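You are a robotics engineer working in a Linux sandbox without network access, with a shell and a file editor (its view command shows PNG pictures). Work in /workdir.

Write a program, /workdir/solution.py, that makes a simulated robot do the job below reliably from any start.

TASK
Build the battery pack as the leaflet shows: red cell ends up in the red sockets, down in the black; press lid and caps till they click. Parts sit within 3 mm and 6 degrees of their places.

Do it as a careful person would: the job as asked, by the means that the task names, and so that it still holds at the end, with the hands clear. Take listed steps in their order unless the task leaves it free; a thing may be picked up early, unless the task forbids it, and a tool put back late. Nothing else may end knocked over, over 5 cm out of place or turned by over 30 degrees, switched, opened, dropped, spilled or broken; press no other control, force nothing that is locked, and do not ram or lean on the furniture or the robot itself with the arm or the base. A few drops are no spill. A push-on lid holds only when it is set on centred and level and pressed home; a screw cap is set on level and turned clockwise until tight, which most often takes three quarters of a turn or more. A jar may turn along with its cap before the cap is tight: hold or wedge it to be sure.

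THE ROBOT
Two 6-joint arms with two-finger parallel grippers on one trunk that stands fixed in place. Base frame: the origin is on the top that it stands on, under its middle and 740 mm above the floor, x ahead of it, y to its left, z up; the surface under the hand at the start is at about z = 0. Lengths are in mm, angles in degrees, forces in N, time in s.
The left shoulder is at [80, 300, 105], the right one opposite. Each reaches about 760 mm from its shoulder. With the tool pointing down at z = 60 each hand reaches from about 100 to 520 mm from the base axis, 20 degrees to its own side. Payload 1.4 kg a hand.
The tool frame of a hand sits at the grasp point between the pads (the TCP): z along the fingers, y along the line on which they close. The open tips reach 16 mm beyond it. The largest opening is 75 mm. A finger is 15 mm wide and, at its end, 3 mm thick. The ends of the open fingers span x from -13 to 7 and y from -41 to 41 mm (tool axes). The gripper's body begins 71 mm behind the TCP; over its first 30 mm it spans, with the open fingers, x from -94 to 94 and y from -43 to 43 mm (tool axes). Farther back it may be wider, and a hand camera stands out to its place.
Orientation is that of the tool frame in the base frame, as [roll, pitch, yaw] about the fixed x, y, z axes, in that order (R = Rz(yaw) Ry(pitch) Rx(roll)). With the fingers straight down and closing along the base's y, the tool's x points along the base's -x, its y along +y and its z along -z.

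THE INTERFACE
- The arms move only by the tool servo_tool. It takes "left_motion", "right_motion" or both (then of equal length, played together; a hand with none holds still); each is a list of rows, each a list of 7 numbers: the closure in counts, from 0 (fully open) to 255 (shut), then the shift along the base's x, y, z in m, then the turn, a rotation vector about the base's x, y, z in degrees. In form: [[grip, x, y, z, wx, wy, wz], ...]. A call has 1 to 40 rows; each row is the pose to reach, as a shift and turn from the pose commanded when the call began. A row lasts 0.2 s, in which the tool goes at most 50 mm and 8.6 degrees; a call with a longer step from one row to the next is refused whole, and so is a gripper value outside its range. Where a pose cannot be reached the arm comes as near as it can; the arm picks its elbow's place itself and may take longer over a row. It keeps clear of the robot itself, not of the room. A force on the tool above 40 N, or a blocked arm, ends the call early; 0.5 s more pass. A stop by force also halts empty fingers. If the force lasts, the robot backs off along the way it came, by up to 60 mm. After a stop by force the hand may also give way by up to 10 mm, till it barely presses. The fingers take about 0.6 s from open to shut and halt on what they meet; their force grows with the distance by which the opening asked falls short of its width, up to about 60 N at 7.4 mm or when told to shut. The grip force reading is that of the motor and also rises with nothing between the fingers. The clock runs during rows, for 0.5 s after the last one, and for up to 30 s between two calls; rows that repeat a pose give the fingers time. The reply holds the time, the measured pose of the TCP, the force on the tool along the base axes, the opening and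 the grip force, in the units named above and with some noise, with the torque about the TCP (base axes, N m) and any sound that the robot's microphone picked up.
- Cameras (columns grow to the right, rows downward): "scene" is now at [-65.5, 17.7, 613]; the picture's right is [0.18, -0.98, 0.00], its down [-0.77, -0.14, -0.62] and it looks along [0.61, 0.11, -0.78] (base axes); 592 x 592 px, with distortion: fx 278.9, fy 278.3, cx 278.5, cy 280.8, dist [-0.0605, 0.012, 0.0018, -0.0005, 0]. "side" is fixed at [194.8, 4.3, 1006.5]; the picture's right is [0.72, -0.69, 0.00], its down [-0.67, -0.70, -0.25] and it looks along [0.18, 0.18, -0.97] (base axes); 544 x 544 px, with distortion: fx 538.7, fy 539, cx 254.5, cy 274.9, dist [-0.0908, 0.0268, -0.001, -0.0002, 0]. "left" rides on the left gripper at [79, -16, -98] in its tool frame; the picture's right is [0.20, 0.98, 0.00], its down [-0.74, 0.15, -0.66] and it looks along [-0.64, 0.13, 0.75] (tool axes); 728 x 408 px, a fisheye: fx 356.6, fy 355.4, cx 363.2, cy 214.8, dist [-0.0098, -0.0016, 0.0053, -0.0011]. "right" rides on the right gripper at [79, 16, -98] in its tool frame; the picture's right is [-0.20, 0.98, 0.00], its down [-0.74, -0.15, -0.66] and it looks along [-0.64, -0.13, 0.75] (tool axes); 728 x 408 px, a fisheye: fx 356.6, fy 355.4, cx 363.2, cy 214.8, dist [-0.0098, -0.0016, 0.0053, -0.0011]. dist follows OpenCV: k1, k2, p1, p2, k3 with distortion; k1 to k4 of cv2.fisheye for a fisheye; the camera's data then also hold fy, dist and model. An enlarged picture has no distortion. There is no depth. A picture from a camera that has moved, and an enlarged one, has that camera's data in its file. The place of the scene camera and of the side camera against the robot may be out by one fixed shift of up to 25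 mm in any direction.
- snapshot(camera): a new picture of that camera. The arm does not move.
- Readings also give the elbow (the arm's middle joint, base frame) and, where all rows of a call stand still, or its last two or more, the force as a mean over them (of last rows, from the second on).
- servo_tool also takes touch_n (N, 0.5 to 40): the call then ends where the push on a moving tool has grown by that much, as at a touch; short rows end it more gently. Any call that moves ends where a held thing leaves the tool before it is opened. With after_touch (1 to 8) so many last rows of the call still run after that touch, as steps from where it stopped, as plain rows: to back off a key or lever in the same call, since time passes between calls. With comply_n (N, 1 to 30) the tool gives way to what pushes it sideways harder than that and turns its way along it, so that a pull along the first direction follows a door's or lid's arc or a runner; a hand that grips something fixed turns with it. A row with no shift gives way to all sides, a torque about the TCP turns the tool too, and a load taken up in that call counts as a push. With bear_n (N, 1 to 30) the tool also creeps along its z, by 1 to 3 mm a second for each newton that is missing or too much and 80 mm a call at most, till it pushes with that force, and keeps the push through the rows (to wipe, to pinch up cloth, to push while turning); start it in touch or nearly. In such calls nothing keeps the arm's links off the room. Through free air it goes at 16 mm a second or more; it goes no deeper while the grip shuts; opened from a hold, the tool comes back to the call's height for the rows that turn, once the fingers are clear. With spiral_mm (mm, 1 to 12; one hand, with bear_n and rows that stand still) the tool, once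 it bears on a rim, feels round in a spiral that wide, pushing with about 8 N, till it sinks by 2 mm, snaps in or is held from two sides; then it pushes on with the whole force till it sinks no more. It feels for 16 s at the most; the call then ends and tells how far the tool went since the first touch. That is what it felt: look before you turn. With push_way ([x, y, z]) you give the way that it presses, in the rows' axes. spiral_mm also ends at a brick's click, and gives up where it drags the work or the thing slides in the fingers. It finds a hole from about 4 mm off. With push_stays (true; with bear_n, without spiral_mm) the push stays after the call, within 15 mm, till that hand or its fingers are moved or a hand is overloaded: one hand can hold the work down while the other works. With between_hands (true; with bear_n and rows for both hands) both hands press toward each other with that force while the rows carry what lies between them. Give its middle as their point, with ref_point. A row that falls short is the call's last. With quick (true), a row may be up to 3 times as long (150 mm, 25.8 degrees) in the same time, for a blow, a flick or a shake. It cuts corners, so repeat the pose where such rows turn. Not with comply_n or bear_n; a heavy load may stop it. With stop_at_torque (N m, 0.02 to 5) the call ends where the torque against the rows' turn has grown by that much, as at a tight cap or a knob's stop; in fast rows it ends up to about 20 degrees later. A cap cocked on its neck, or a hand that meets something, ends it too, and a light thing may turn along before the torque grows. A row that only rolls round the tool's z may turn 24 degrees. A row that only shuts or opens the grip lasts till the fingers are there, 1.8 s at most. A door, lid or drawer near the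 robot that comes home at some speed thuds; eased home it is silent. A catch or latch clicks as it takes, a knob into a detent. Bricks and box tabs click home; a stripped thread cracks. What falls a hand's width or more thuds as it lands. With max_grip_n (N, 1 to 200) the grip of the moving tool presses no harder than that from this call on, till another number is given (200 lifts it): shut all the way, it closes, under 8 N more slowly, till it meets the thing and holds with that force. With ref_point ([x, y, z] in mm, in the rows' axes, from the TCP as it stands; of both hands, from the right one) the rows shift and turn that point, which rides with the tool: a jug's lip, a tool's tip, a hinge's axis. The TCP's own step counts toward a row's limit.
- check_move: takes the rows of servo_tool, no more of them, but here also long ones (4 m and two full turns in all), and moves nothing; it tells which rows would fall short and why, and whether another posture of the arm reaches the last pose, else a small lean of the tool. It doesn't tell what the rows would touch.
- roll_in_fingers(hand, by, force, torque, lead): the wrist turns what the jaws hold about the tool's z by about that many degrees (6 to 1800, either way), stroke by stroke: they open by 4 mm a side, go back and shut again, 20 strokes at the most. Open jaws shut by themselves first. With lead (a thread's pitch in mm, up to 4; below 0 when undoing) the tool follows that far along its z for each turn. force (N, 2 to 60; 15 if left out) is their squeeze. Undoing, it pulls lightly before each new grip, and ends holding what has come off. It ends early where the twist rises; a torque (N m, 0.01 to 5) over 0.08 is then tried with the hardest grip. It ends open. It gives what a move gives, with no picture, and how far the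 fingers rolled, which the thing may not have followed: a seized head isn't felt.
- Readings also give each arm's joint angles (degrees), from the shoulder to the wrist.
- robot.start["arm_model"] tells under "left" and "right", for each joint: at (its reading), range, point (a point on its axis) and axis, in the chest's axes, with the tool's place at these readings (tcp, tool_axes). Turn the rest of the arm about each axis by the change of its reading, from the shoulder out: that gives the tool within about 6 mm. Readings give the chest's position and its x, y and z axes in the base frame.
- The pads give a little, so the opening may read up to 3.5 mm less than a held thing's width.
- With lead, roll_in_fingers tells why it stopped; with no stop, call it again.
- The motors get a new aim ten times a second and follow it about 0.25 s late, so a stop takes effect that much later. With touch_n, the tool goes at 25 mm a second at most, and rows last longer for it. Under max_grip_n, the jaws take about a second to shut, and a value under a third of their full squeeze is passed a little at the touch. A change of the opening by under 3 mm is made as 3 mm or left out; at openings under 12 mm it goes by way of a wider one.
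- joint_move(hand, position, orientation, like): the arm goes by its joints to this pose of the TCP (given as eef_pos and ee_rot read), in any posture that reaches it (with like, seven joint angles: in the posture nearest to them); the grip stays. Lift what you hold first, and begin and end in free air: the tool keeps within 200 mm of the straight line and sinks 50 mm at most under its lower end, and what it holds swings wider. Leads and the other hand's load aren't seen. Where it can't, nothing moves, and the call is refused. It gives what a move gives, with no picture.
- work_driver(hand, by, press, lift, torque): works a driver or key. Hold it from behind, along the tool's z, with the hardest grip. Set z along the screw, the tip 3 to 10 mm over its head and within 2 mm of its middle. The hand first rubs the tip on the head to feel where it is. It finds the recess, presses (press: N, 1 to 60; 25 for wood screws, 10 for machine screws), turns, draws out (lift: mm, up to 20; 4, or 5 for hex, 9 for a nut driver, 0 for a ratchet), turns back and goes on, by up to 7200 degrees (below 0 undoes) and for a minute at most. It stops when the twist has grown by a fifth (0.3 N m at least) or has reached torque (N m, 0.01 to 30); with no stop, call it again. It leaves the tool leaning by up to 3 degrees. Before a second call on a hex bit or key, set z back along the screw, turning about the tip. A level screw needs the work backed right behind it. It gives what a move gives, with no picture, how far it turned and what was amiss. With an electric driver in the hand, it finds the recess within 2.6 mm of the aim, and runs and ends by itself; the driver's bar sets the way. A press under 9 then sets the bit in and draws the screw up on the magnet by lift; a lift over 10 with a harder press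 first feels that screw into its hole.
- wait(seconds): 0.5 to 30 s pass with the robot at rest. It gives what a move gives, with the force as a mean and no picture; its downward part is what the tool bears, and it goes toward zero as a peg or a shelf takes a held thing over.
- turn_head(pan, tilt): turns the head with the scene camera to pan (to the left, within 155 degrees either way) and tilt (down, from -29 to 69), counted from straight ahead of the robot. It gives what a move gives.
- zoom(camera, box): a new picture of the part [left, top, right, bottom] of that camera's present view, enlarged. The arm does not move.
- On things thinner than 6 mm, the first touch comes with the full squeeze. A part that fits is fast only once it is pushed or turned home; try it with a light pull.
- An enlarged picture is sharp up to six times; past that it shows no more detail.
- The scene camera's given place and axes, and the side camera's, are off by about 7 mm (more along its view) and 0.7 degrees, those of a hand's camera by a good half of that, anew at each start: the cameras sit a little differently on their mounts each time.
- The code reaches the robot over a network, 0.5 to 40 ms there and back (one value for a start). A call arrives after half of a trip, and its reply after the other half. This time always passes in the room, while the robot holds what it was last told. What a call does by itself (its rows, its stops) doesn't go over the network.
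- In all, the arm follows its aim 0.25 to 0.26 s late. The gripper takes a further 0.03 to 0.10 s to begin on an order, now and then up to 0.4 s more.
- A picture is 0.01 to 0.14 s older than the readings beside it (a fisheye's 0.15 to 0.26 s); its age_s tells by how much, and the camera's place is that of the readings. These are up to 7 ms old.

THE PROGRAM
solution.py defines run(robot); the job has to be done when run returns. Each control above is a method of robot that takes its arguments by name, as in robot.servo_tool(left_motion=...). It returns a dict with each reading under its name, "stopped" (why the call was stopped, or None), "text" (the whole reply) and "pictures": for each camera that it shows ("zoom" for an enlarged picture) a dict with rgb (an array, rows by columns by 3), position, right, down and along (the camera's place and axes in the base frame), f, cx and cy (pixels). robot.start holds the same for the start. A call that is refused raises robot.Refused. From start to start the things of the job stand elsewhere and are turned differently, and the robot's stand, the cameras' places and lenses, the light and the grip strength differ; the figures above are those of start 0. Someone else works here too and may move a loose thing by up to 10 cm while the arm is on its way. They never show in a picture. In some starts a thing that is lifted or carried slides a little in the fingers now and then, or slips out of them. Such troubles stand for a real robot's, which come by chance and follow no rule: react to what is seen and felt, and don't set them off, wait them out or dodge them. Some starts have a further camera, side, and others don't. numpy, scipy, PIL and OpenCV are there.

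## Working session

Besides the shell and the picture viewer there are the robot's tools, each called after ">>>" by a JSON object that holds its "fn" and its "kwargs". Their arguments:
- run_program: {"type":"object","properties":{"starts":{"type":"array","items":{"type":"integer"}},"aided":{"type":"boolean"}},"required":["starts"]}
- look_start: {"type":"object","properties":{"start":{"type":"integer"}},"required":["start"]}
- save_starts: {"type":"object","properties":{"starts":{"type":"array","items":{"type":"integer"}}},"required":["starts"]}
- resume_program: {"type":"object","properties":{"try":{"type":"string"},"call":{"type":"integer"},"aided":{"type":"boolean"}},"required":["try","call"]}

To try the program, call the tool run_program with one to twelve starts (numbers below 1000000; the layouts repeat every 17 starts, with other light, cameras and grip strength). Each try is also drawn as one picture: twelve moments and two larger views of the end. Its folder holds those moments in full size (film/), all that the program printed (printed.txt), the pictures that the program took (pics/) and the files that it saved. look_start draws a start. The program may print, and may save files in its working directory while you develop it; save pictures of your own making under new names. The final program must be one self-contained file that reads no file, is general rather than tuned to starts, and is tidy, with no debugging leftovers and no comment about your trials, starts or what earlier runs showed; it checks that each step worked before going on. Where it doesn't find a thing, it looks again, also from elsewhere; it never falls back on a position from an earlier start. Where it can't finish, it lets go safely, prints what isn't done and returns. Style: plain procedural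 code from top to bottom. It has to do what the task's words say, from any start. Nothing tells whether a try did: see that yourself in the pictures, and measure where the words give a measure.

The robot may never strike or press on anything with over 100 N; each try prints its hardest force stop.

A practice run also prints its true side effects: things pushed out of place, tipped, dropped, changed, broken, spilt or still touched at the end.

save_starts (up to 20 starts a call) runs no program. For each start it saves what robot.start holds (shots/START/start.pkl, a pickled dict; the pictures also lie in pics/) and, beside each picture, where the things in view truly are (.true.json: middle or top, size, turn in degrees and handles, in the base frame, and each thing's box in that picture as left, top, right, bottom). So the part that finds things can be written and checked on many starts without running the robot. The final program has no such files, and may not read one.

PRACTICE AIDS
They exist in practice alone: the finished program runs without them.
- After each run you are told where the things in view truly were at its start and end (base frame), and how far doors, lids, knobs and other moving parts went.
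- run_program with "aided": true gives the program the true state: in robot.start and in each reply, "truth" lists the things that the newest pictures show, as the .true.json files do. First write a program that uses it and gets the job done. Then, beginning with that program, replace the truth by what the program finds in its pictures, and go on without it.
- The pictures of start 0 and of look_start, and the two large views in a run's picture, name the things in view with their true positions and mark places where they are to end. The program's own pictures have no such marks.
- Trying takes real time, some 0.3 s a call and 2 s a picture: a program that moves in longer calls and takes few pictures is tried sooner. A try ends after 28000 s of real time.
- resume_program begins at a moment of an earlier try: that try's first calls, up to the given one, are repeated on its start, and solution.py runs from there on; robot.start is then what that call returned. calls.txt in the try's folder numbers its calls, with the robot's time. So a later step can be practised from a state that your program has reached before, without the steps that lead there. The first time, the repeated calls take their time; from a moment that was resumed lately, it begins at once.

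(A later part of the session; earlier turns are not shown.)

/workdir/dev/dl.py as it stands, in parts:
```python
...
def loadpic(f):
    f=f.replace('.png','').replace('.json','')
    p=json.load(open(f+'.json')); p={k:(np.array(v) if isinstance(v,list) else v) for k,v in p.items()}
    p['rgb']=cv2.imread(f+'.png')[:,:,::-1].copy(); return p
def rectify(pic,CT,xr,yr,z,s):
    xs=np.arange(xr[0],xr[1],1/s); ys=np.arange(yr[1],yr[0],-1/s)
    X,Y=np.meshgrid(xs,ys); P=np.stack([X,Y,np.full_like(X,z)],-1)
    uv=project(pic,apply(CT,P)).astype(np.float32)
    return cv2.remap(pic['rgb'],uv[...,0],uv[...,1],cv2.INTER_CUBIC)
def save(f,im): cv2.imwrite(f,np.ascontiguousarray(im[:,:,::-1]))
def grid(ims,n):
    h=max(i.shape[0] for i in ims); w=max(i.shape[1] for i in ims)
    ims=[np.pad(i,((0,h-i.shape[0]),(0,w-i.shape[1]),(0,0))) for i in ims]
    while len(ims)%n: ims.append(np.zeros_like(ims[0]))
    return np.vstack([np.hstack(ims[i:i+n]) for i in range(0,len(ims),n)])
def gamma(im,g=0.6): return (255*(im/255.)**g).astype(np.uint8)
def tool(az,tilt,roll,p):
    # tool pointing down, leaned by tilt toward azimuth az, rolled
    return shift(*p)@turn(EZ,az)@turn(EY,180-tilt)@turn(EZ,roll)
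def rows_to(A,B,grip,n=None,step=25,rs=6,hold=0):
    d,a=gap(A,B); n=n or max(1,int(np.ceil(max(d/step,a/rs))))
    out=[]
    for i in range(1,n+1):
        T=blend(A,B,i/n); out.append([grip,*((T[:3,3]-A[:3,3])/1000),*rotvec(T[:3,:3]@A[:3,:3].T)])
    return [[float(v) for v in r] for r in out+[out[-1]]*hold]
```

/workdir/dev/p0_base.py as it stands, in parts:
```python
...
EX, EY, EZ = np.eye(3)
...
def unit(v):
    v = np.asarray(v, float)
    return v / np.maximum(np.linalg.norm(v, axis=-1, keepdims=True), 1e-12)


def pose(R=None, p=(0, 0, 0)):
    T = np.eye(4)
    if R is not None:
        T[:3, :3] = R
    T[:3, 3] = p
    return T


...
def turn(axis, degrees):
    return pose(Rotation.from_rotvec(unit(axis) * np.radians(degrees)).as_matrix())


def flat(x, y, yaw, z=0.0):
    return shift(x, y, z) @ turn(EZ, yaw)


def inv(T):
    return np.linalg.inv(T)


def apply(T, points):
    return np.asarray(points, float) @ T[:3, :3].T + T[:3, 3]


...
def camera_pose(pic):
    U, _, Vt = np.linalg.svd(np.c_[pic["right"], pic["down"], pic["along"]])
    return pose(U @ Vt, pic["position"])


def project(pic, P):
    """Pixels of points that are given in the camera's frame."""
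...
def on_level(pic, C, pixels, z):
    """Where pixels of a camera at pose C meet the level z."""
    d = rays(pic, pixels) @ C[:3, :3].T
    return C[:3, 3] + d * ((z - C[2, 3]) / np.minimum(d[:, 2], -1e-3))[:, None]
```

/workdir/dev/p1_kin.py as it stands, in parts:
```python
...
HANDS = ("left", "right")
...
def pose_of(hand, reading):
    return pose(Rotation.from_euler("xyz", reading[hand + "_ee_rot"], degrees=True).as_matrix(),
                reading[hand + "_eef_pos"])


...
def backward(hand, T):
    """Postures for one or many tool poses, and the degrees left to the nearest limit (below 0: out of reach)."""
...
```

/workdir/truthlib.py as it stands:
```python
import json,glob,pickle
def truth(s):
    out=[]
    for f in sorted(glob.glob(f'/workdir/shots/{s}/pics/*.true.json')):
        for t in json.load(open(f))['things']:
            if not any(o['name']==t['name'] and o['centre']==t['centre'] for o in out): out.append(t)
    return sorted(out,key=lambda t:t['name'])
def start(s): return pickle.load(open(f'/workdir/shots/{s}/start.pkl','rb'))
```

```bash
cd /workdir/dev; cat > t2.py <<'E'
from dl import *
log=pickle.load(open('../runs/006_start18/log.pkl','rb'))
ims=[]
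for i,e in enumerate(log[:5]):
    T=pose_of('left',e['r'])
    # rectify on tool plane facing the side camera
    for cam,rng,s in (('side',((-210,40),(-125,125)),2.6),):
        p=e[cam]; v=apply(inv(T),p['position']); print(i,unit(v),e['r']['left_grip_width'])
        if abs(v[0])>abs(v[1]): F=T@pose(np.c_[EZ,EY,-EX])
        else: F=T@pose(np.c_[EZ,EX,EY])
        im=gamma(rectify(p,inv(camera_pose(p))@F,*rng,0,s),0.45).copy()
        for x in range(-210,40,10): cv2.line(im,(int((x+210)*s),0),(int((x+210)*s),8 if x%50 else 650),(255,255,0) if x else (255,0,0))
        for y in range(-120,125,10): cv2.line(im,(0,int((125-y)*s)),(8 if y%50 else 650,int((125-y)*s)),(255,255,0) if y else (255,0,0))
        ims.append(im)
ims.append(gamma(log[5]['scene']['rgb'],0.45))
save('/tmp/a.png',grid(ims,3))
E
python3 t2.py
```

```text
0 [-0.86 -0.17 -0.47] 75.0
1 [-0.23  0.84 -0.49] 75.0
2 [ 0.13 -0.86 -0.5 ] 75.0
3 [-0.23  0.84 -0.49] 0.0
4 [-0.86 -0.17 -0.47] 0.0
```

View /tmp/a.png

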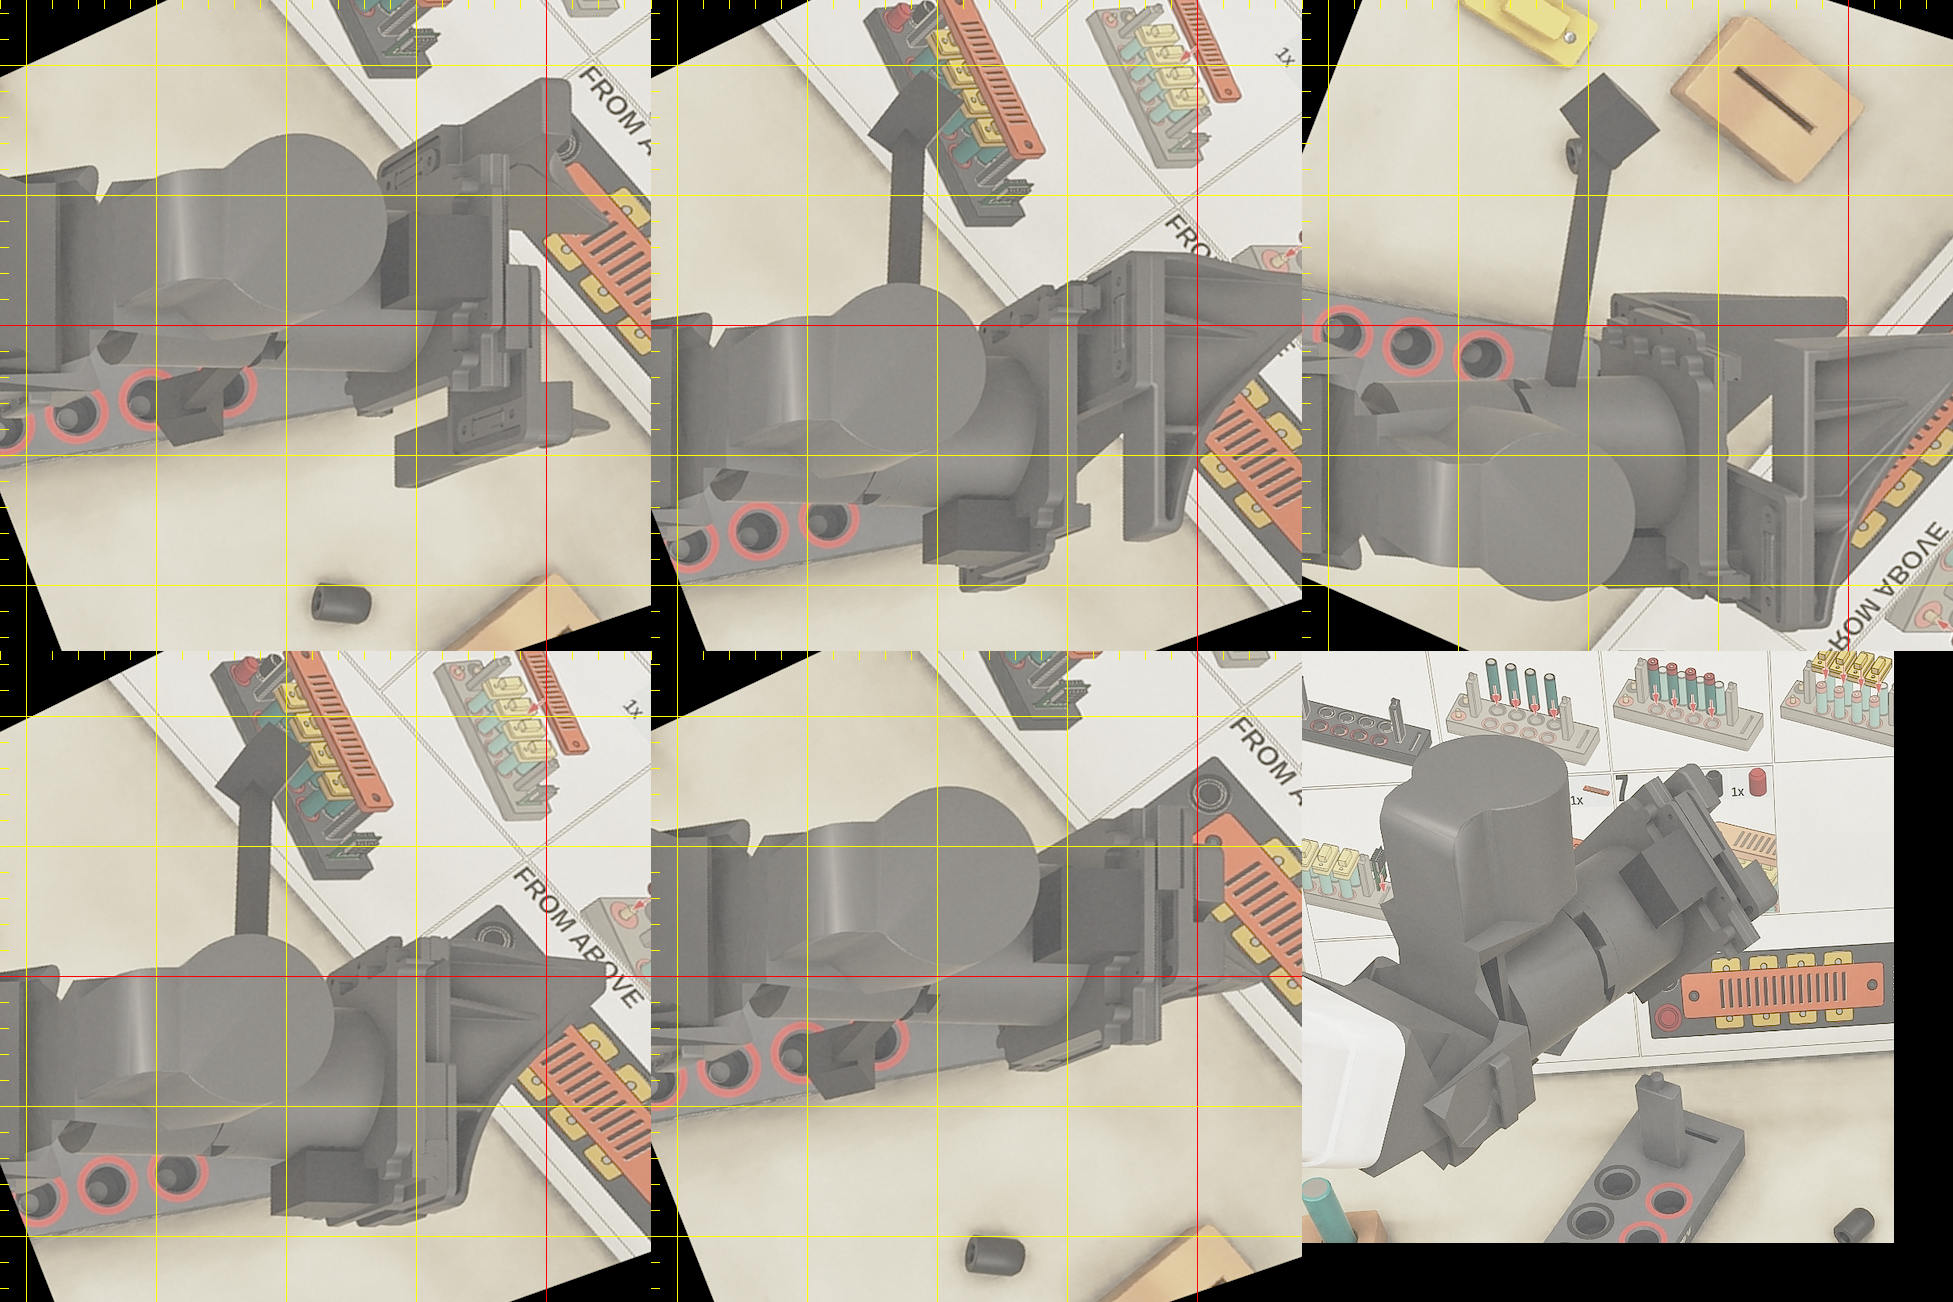

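```bash
cd /workdir/dev; cat > ../solution.py <<'E'
import sys; sys.path.insert(0,'/workdir/dev')
from dl import *
def run(robot):
    log=[]
    cmd={h:pose_of(h,robot.start) for h in HANDS}
    def go(h,T,g=0,**kw):
        r=robot.servo_tool(**{h+'_motion':rows_to(cmd[h],T,g,hold=3,**kw)}); cmd[h]=T
        if r['stopped']: print(r['stopped'])
        return r
    p=robot.start['pictures']['side']
    def zoom(cam,P,size):
        c=apply(inv(camera_pose(p)),P); u=project(p,c); s=size*p['f']/c[2]/2
        return robot.zoom(camera=cam,box=[int(u[0]-s),int(u[1]-s),int(u[0]+s),int(u[1]+s)])['pictures']['zoom']
    P=np.array([480,-200,230.])
    v=unit(p['position']-P); z=unit(np.cross(v,np.cross([1,0.25,0],v)))
    go('right',tool(0,30,0,[430,-280,190]))
    for roll,g in [(0,0),(90,0),(-90,0),(90,255),(0,255),(0,194),(-90,194)]:
        T=pose(np.c_[-v,np.cross(z,-v),z])@turn(EZ,roll); T[:3,3]=P+T[:3,:3]@[22,0,45]
        print(backward('right',T))
        r=go('right',T,g)
        e=dict(r=r,cmd=T)
        for cam in ('side',):
            e[cam]=zoom(cam,apply(T,[0,0,-80]),300)
            e[cam+'z']=zoom(cam,apply(T,[-20,0,-35]),170)
        e['hand']=robot.snapshot(camera='right')['pictures']['right']
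        log.append(e)
    pickle.dump(log,open('log.pkl','wb'))
E
```

```text
(no output)
```

>>> {"fn": "run_program", "kwargs": {"starts": [12]}}

```text
start 12: the program ran to its end; ended at 34 s after 29 calls; force stops 0; side effects: none; picture: runs/007_start12/film.png
truly, at the start (base frame, mm): cell holder middle [380.0, 38.0, 48.0], turned 0.0 degrees; pack cell middle [300.0, -147.0, 33.0], turned -124.0 degrees; pack cell middle [171.0, -49.0, 33.0], turned -156.0 degrees; pack cell middle [382.0, 192.0, 33.0], turned 84.0 degrees; pack cell middle [312.0, -92.0, 33.0], turned -180.0 degrees; pack cell middle [85.0, 98.0, 38.0], turned 23.0 degrees; pack cell middle [134.0, 75.0, 38.0], turned 23.0 degrees; pack cell middle [167.0, 89.0, 38.0], turned 23.0 degrees; pack cell middle [184.0, 140.0, 38.0], turned 23.0 degrees; contact bridge middle [762.0, 102.0, 12.0], turned -45.0 degrees; contact bridge middle [628.0, -45.0, 12.0], turned -161.0 degrees; contact bridge middle [442.0, 153.0, 12.0], turned -48.0 degrees; contact bridge middle [500.0, -177.0, 12.0], turned -64.0 degrees; balancer board middle [689.0, 183.0, 7.0], turned -14.0 degrees; pack lid middle [443.0, -70.0, 5.0], turned -7.0 degrees; red terminal cap middle [625.0, 67.0, 9.0], turned 162.0 degrees
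truly, at the end (base frame, mm): cell holder middle [380.0, 38.0, 48.0], turned 0.0 degrees; pack cell middle [300.0, -147.0, 33.0], turned -124.0 degrees; pack cell middle [171.0, -49.0, 33.0], turned -156.0 degrees; pack cell middle [382.0, 192.0, 33.0], turned 84.0 degrees; pack cell middle [312.0, -92.0, 33.0], turned -180.0 degrees; pack cell middle [85.0, 98.0, 38.0], turned 23.0 degrees; pack cell middle [134.0, 75.0, 38.0], turned 23.0 degrees; pack cell middle [167.0, 89.0, 38.0], turned 23.0 degrees; pack cell middle [184.0, 140.0, 38.0], turned 23.0 degrees; contact bridge middle [762.0, 102.0, 12.0], turned -45.0 degrees; contact bridge middle [628.0, -45.0, 12.0], turned -161.0 degrees; contact bridge middle [442.0, 153.0, 12.0], turned -48.0 degrees; contact bridge middle [500.0, -177.0, 12.0], turned -64.0 degrees; balancer board middle [689.0, 183.0, 7.0], turned -14.0 degrees; pack lid middle [443.0, -70.0, 5.0], turned -7.0 degrees; red terminal cap middle [625.0, 67.0, 9.0], turned 162.0 degrees
(array([ 13.33,   0.61, 135.76, -51.88,  -1.27,  -5.73]), np.float64(36.12055803126742))
(array([  8.9 ,   4.23, 137.39, -57.16,  -5.67,  84.69]), np.float64(30.84285152665484))
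(array([ 16.95,   4.78, 138.07, -58.37,   2.34, -96.08]), np.float64(21.918833879237198))
(array([  8.9 ,   4.23, 137.39, -57.16,  -5.67,  84.69]), np.float64(30.84285152665484))
(array([ 13.33,   0.61, 135.76, -51.88,  -1.27,  -5.73]), np.float64(36.12055803126742))
(array([ 13.33,   0.61, 135.76, -51.88,  -1.27,  -5.73]), np.float64(36.12055803126742))
(array([ 16.95,   4.78, 138.07, -58.37,   2.34, -96.08]), np.float64(21.918833879237198))
```

```bash
cd /workdir/dev; cat > t2.py <<'E'
from dl import *
log=pickle.load(open(glob.glob('../runs/007*/log.pkl')[0],'rb'))
ims=[]
for i,e in enumerate(log[:6]):
    T=pose_of('right',e['r'])
    for cam,rng,s in (('side',((-210,40),(-125,125)),2.6),):
        p=e[cam]; v=apply(inv(T),p['position']); print(i,unit(v),np.linalg.norm(v),e['r']['right_grip_width'])
        if abs(v[0])>abs(v[1]): F=T@pose(np.c_[EZ,EY,-EX])
        else: F=T@pose(np.c_[EZ,EX,EY])
        im=gamma(rectify(p,inv(camera_pose(p))@F,*rng,0,s),0.5).copy()
        for x in range(-210,40,10): cv2.line(im,(int((x+210)*s),0),(int((x+210)*s),8 if x%50 else 650),(255,255,0) if x else (255,0,0))
        for y in range(-120,125,10): cv2.line(im,(0,int((125-y)*s)),(8 if y%50 else 650,int((125-y)*s)),(255,255,0) if y else (255,0,0))
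        ims.append(im)
save('/tmp/a.png',grid(ims,3))
E
python3 t2.py
```

```text
0 [-1.    0.01 -0.06] 817.1868696938296 74.9
1 [-0.03  1.   -0.06] 795.997437181804 74.9
2 [-0.03 -1.   -0.06] 796.2197498178501 74.9
3 [-0.02  1.   -0.05] 796.2804091524542 0.0
4 [-1.    0.01 -0.06] 818.050982518816 0.0
5 [-1.    0.   -0.06] 818.259940361252 17.8
```

View /tmp/a.png

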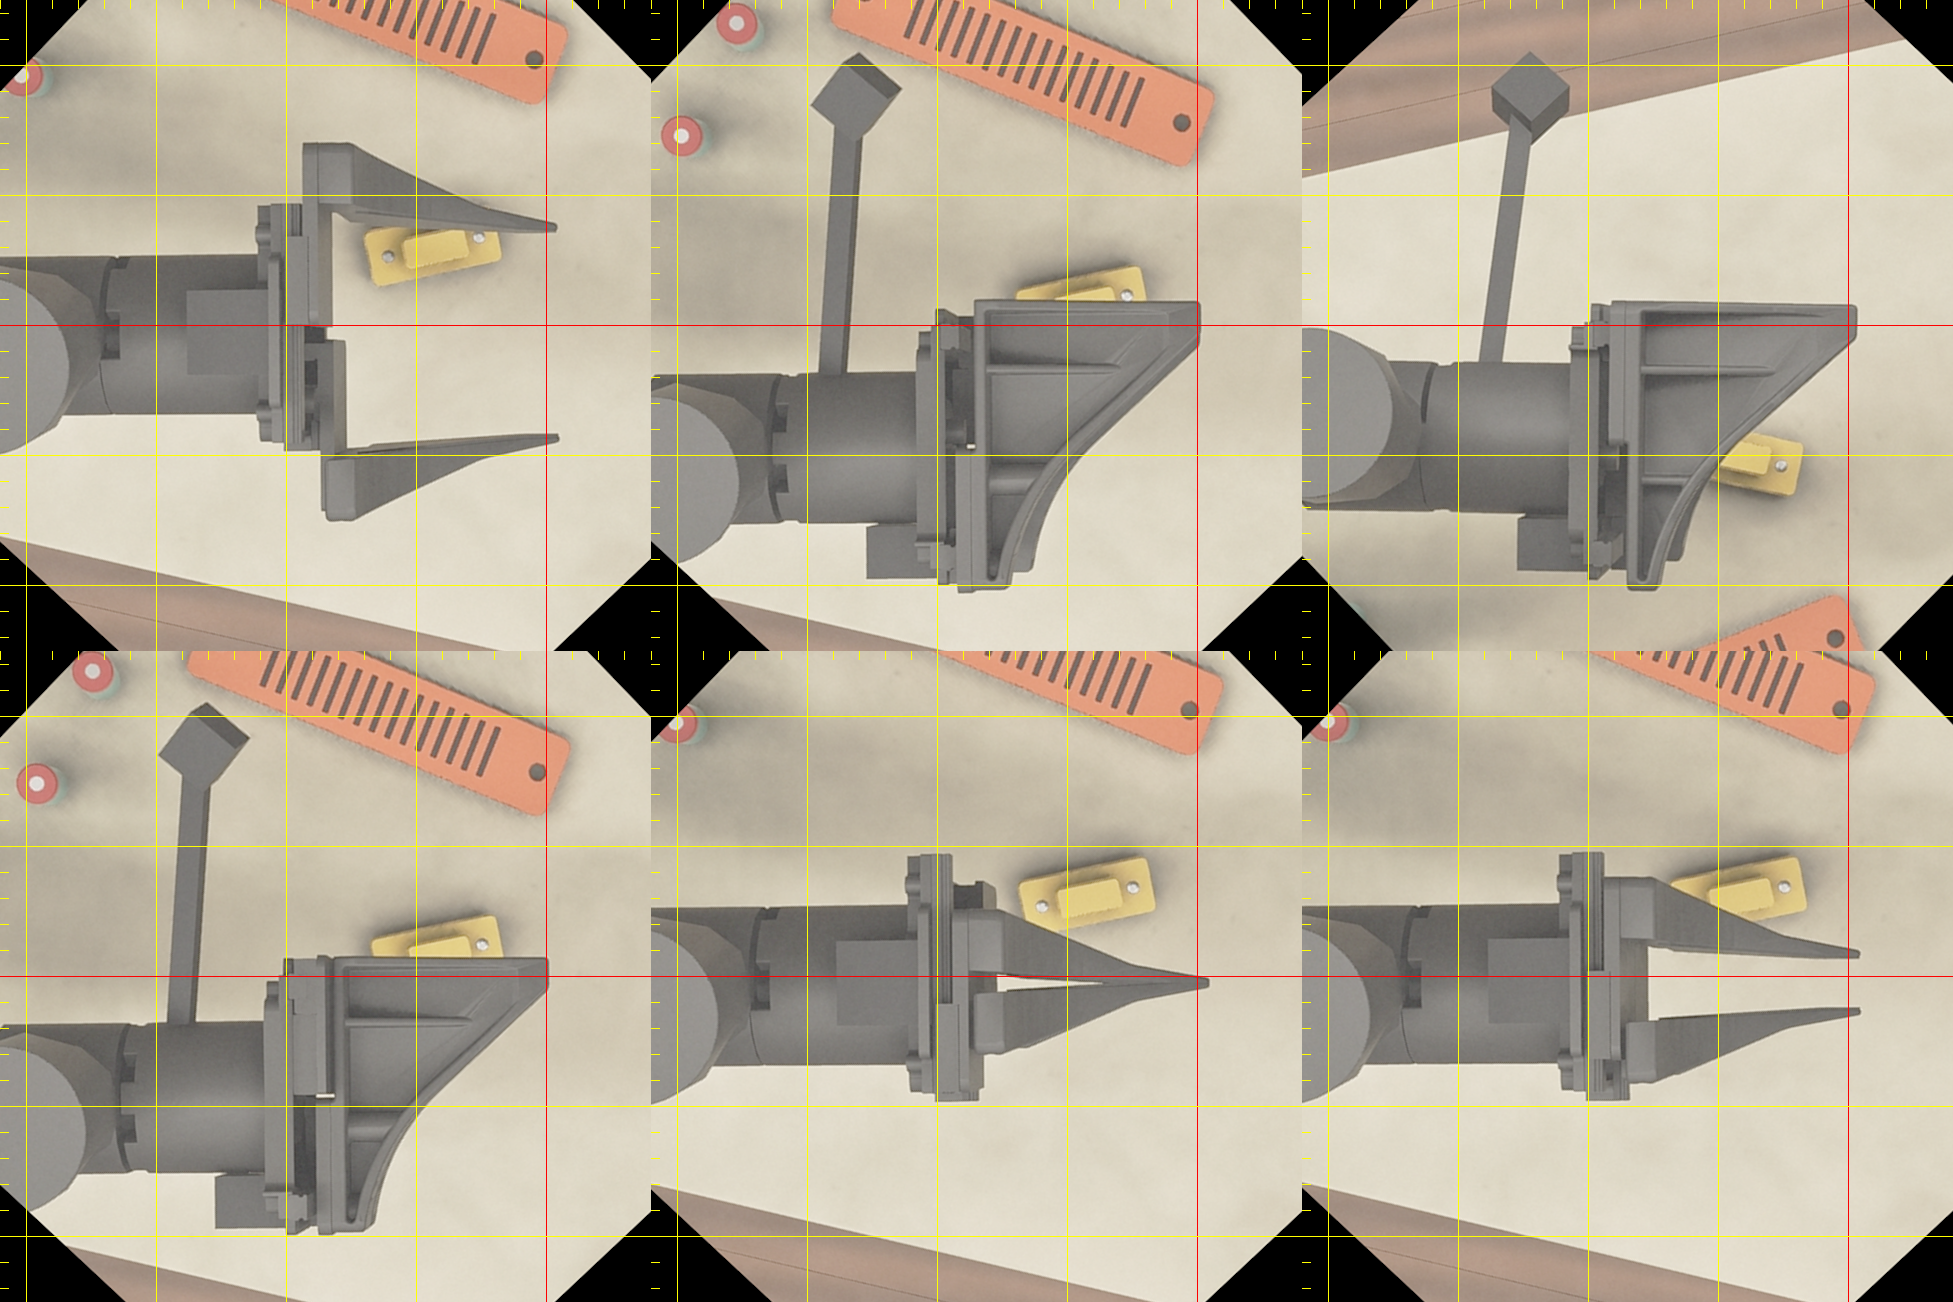

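```bash
cd /workdir/dev; cat > t3.py <<'E'
from dl import *
R='../runs/003_start0/pics/'
ims=[]
def ruled(p,F,xr,yr,z,s):
    im=gamma(rectify(p,inv(camera_pose(p))@F,xr,yr,z,s)).copy()
    for x in range(xr[0],xr[1],5): cv2.line(im,((x-xr[0])*s,0),((x-xr[0])*s,6 if x%10 else 14),(255,255,0) if x else (255,0,0))
    for y in range(yr[0],yr[1],5): cv2.line(im,(0,(yr[1]-y)*s),(6 if y%10 else 14,(yr[1]-y)*s),(255,255,0) if y else (255,0,0))
    return im
for n,F,z in [(9,flat(226,307,99),7),(15,flat(226,307,99),7),(10,flat(186,118,-44),13),(16,flat(186,118,-44),13),(11,flat(201,-35,-48),9),(17,flat(201,-35,-48),9)]:
    p=loadpic(R+f'{n:03d}_zoom'); print(n,unit(apply(inv(F),p['position'])))
    ims.append(ruled(p,F,(-45,45),(-45,45),z,6))
p=loadpic(R+'020_zoom'); ims.append(ruled(p,flat(371,442,72),(-100,-10),(-45,45),10,6))
p=loadpic(R+'013_zoom'); c=on_level(p,camera_pose(p),[[272,272]],20)[0]; print(c); ims.append(ruled(p,flat(c[0],c[1],-44),(-45,45),(-45,45),20,6))
save('/tmp/a.png',grid(ims,4))
E
python3 t3.py
```

```text
9 [-0.28  0.07  0.96]
15 [-0.33  0.45  0.83]
10 [ 0.08 -0.07  0.99]
16 [-0.17 -0.37  0.91]
11 [-0.03  0.02  1.  ]
17 [-0.32 -0.24  0.91]
[332.48  -6.57  20.  ]
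```

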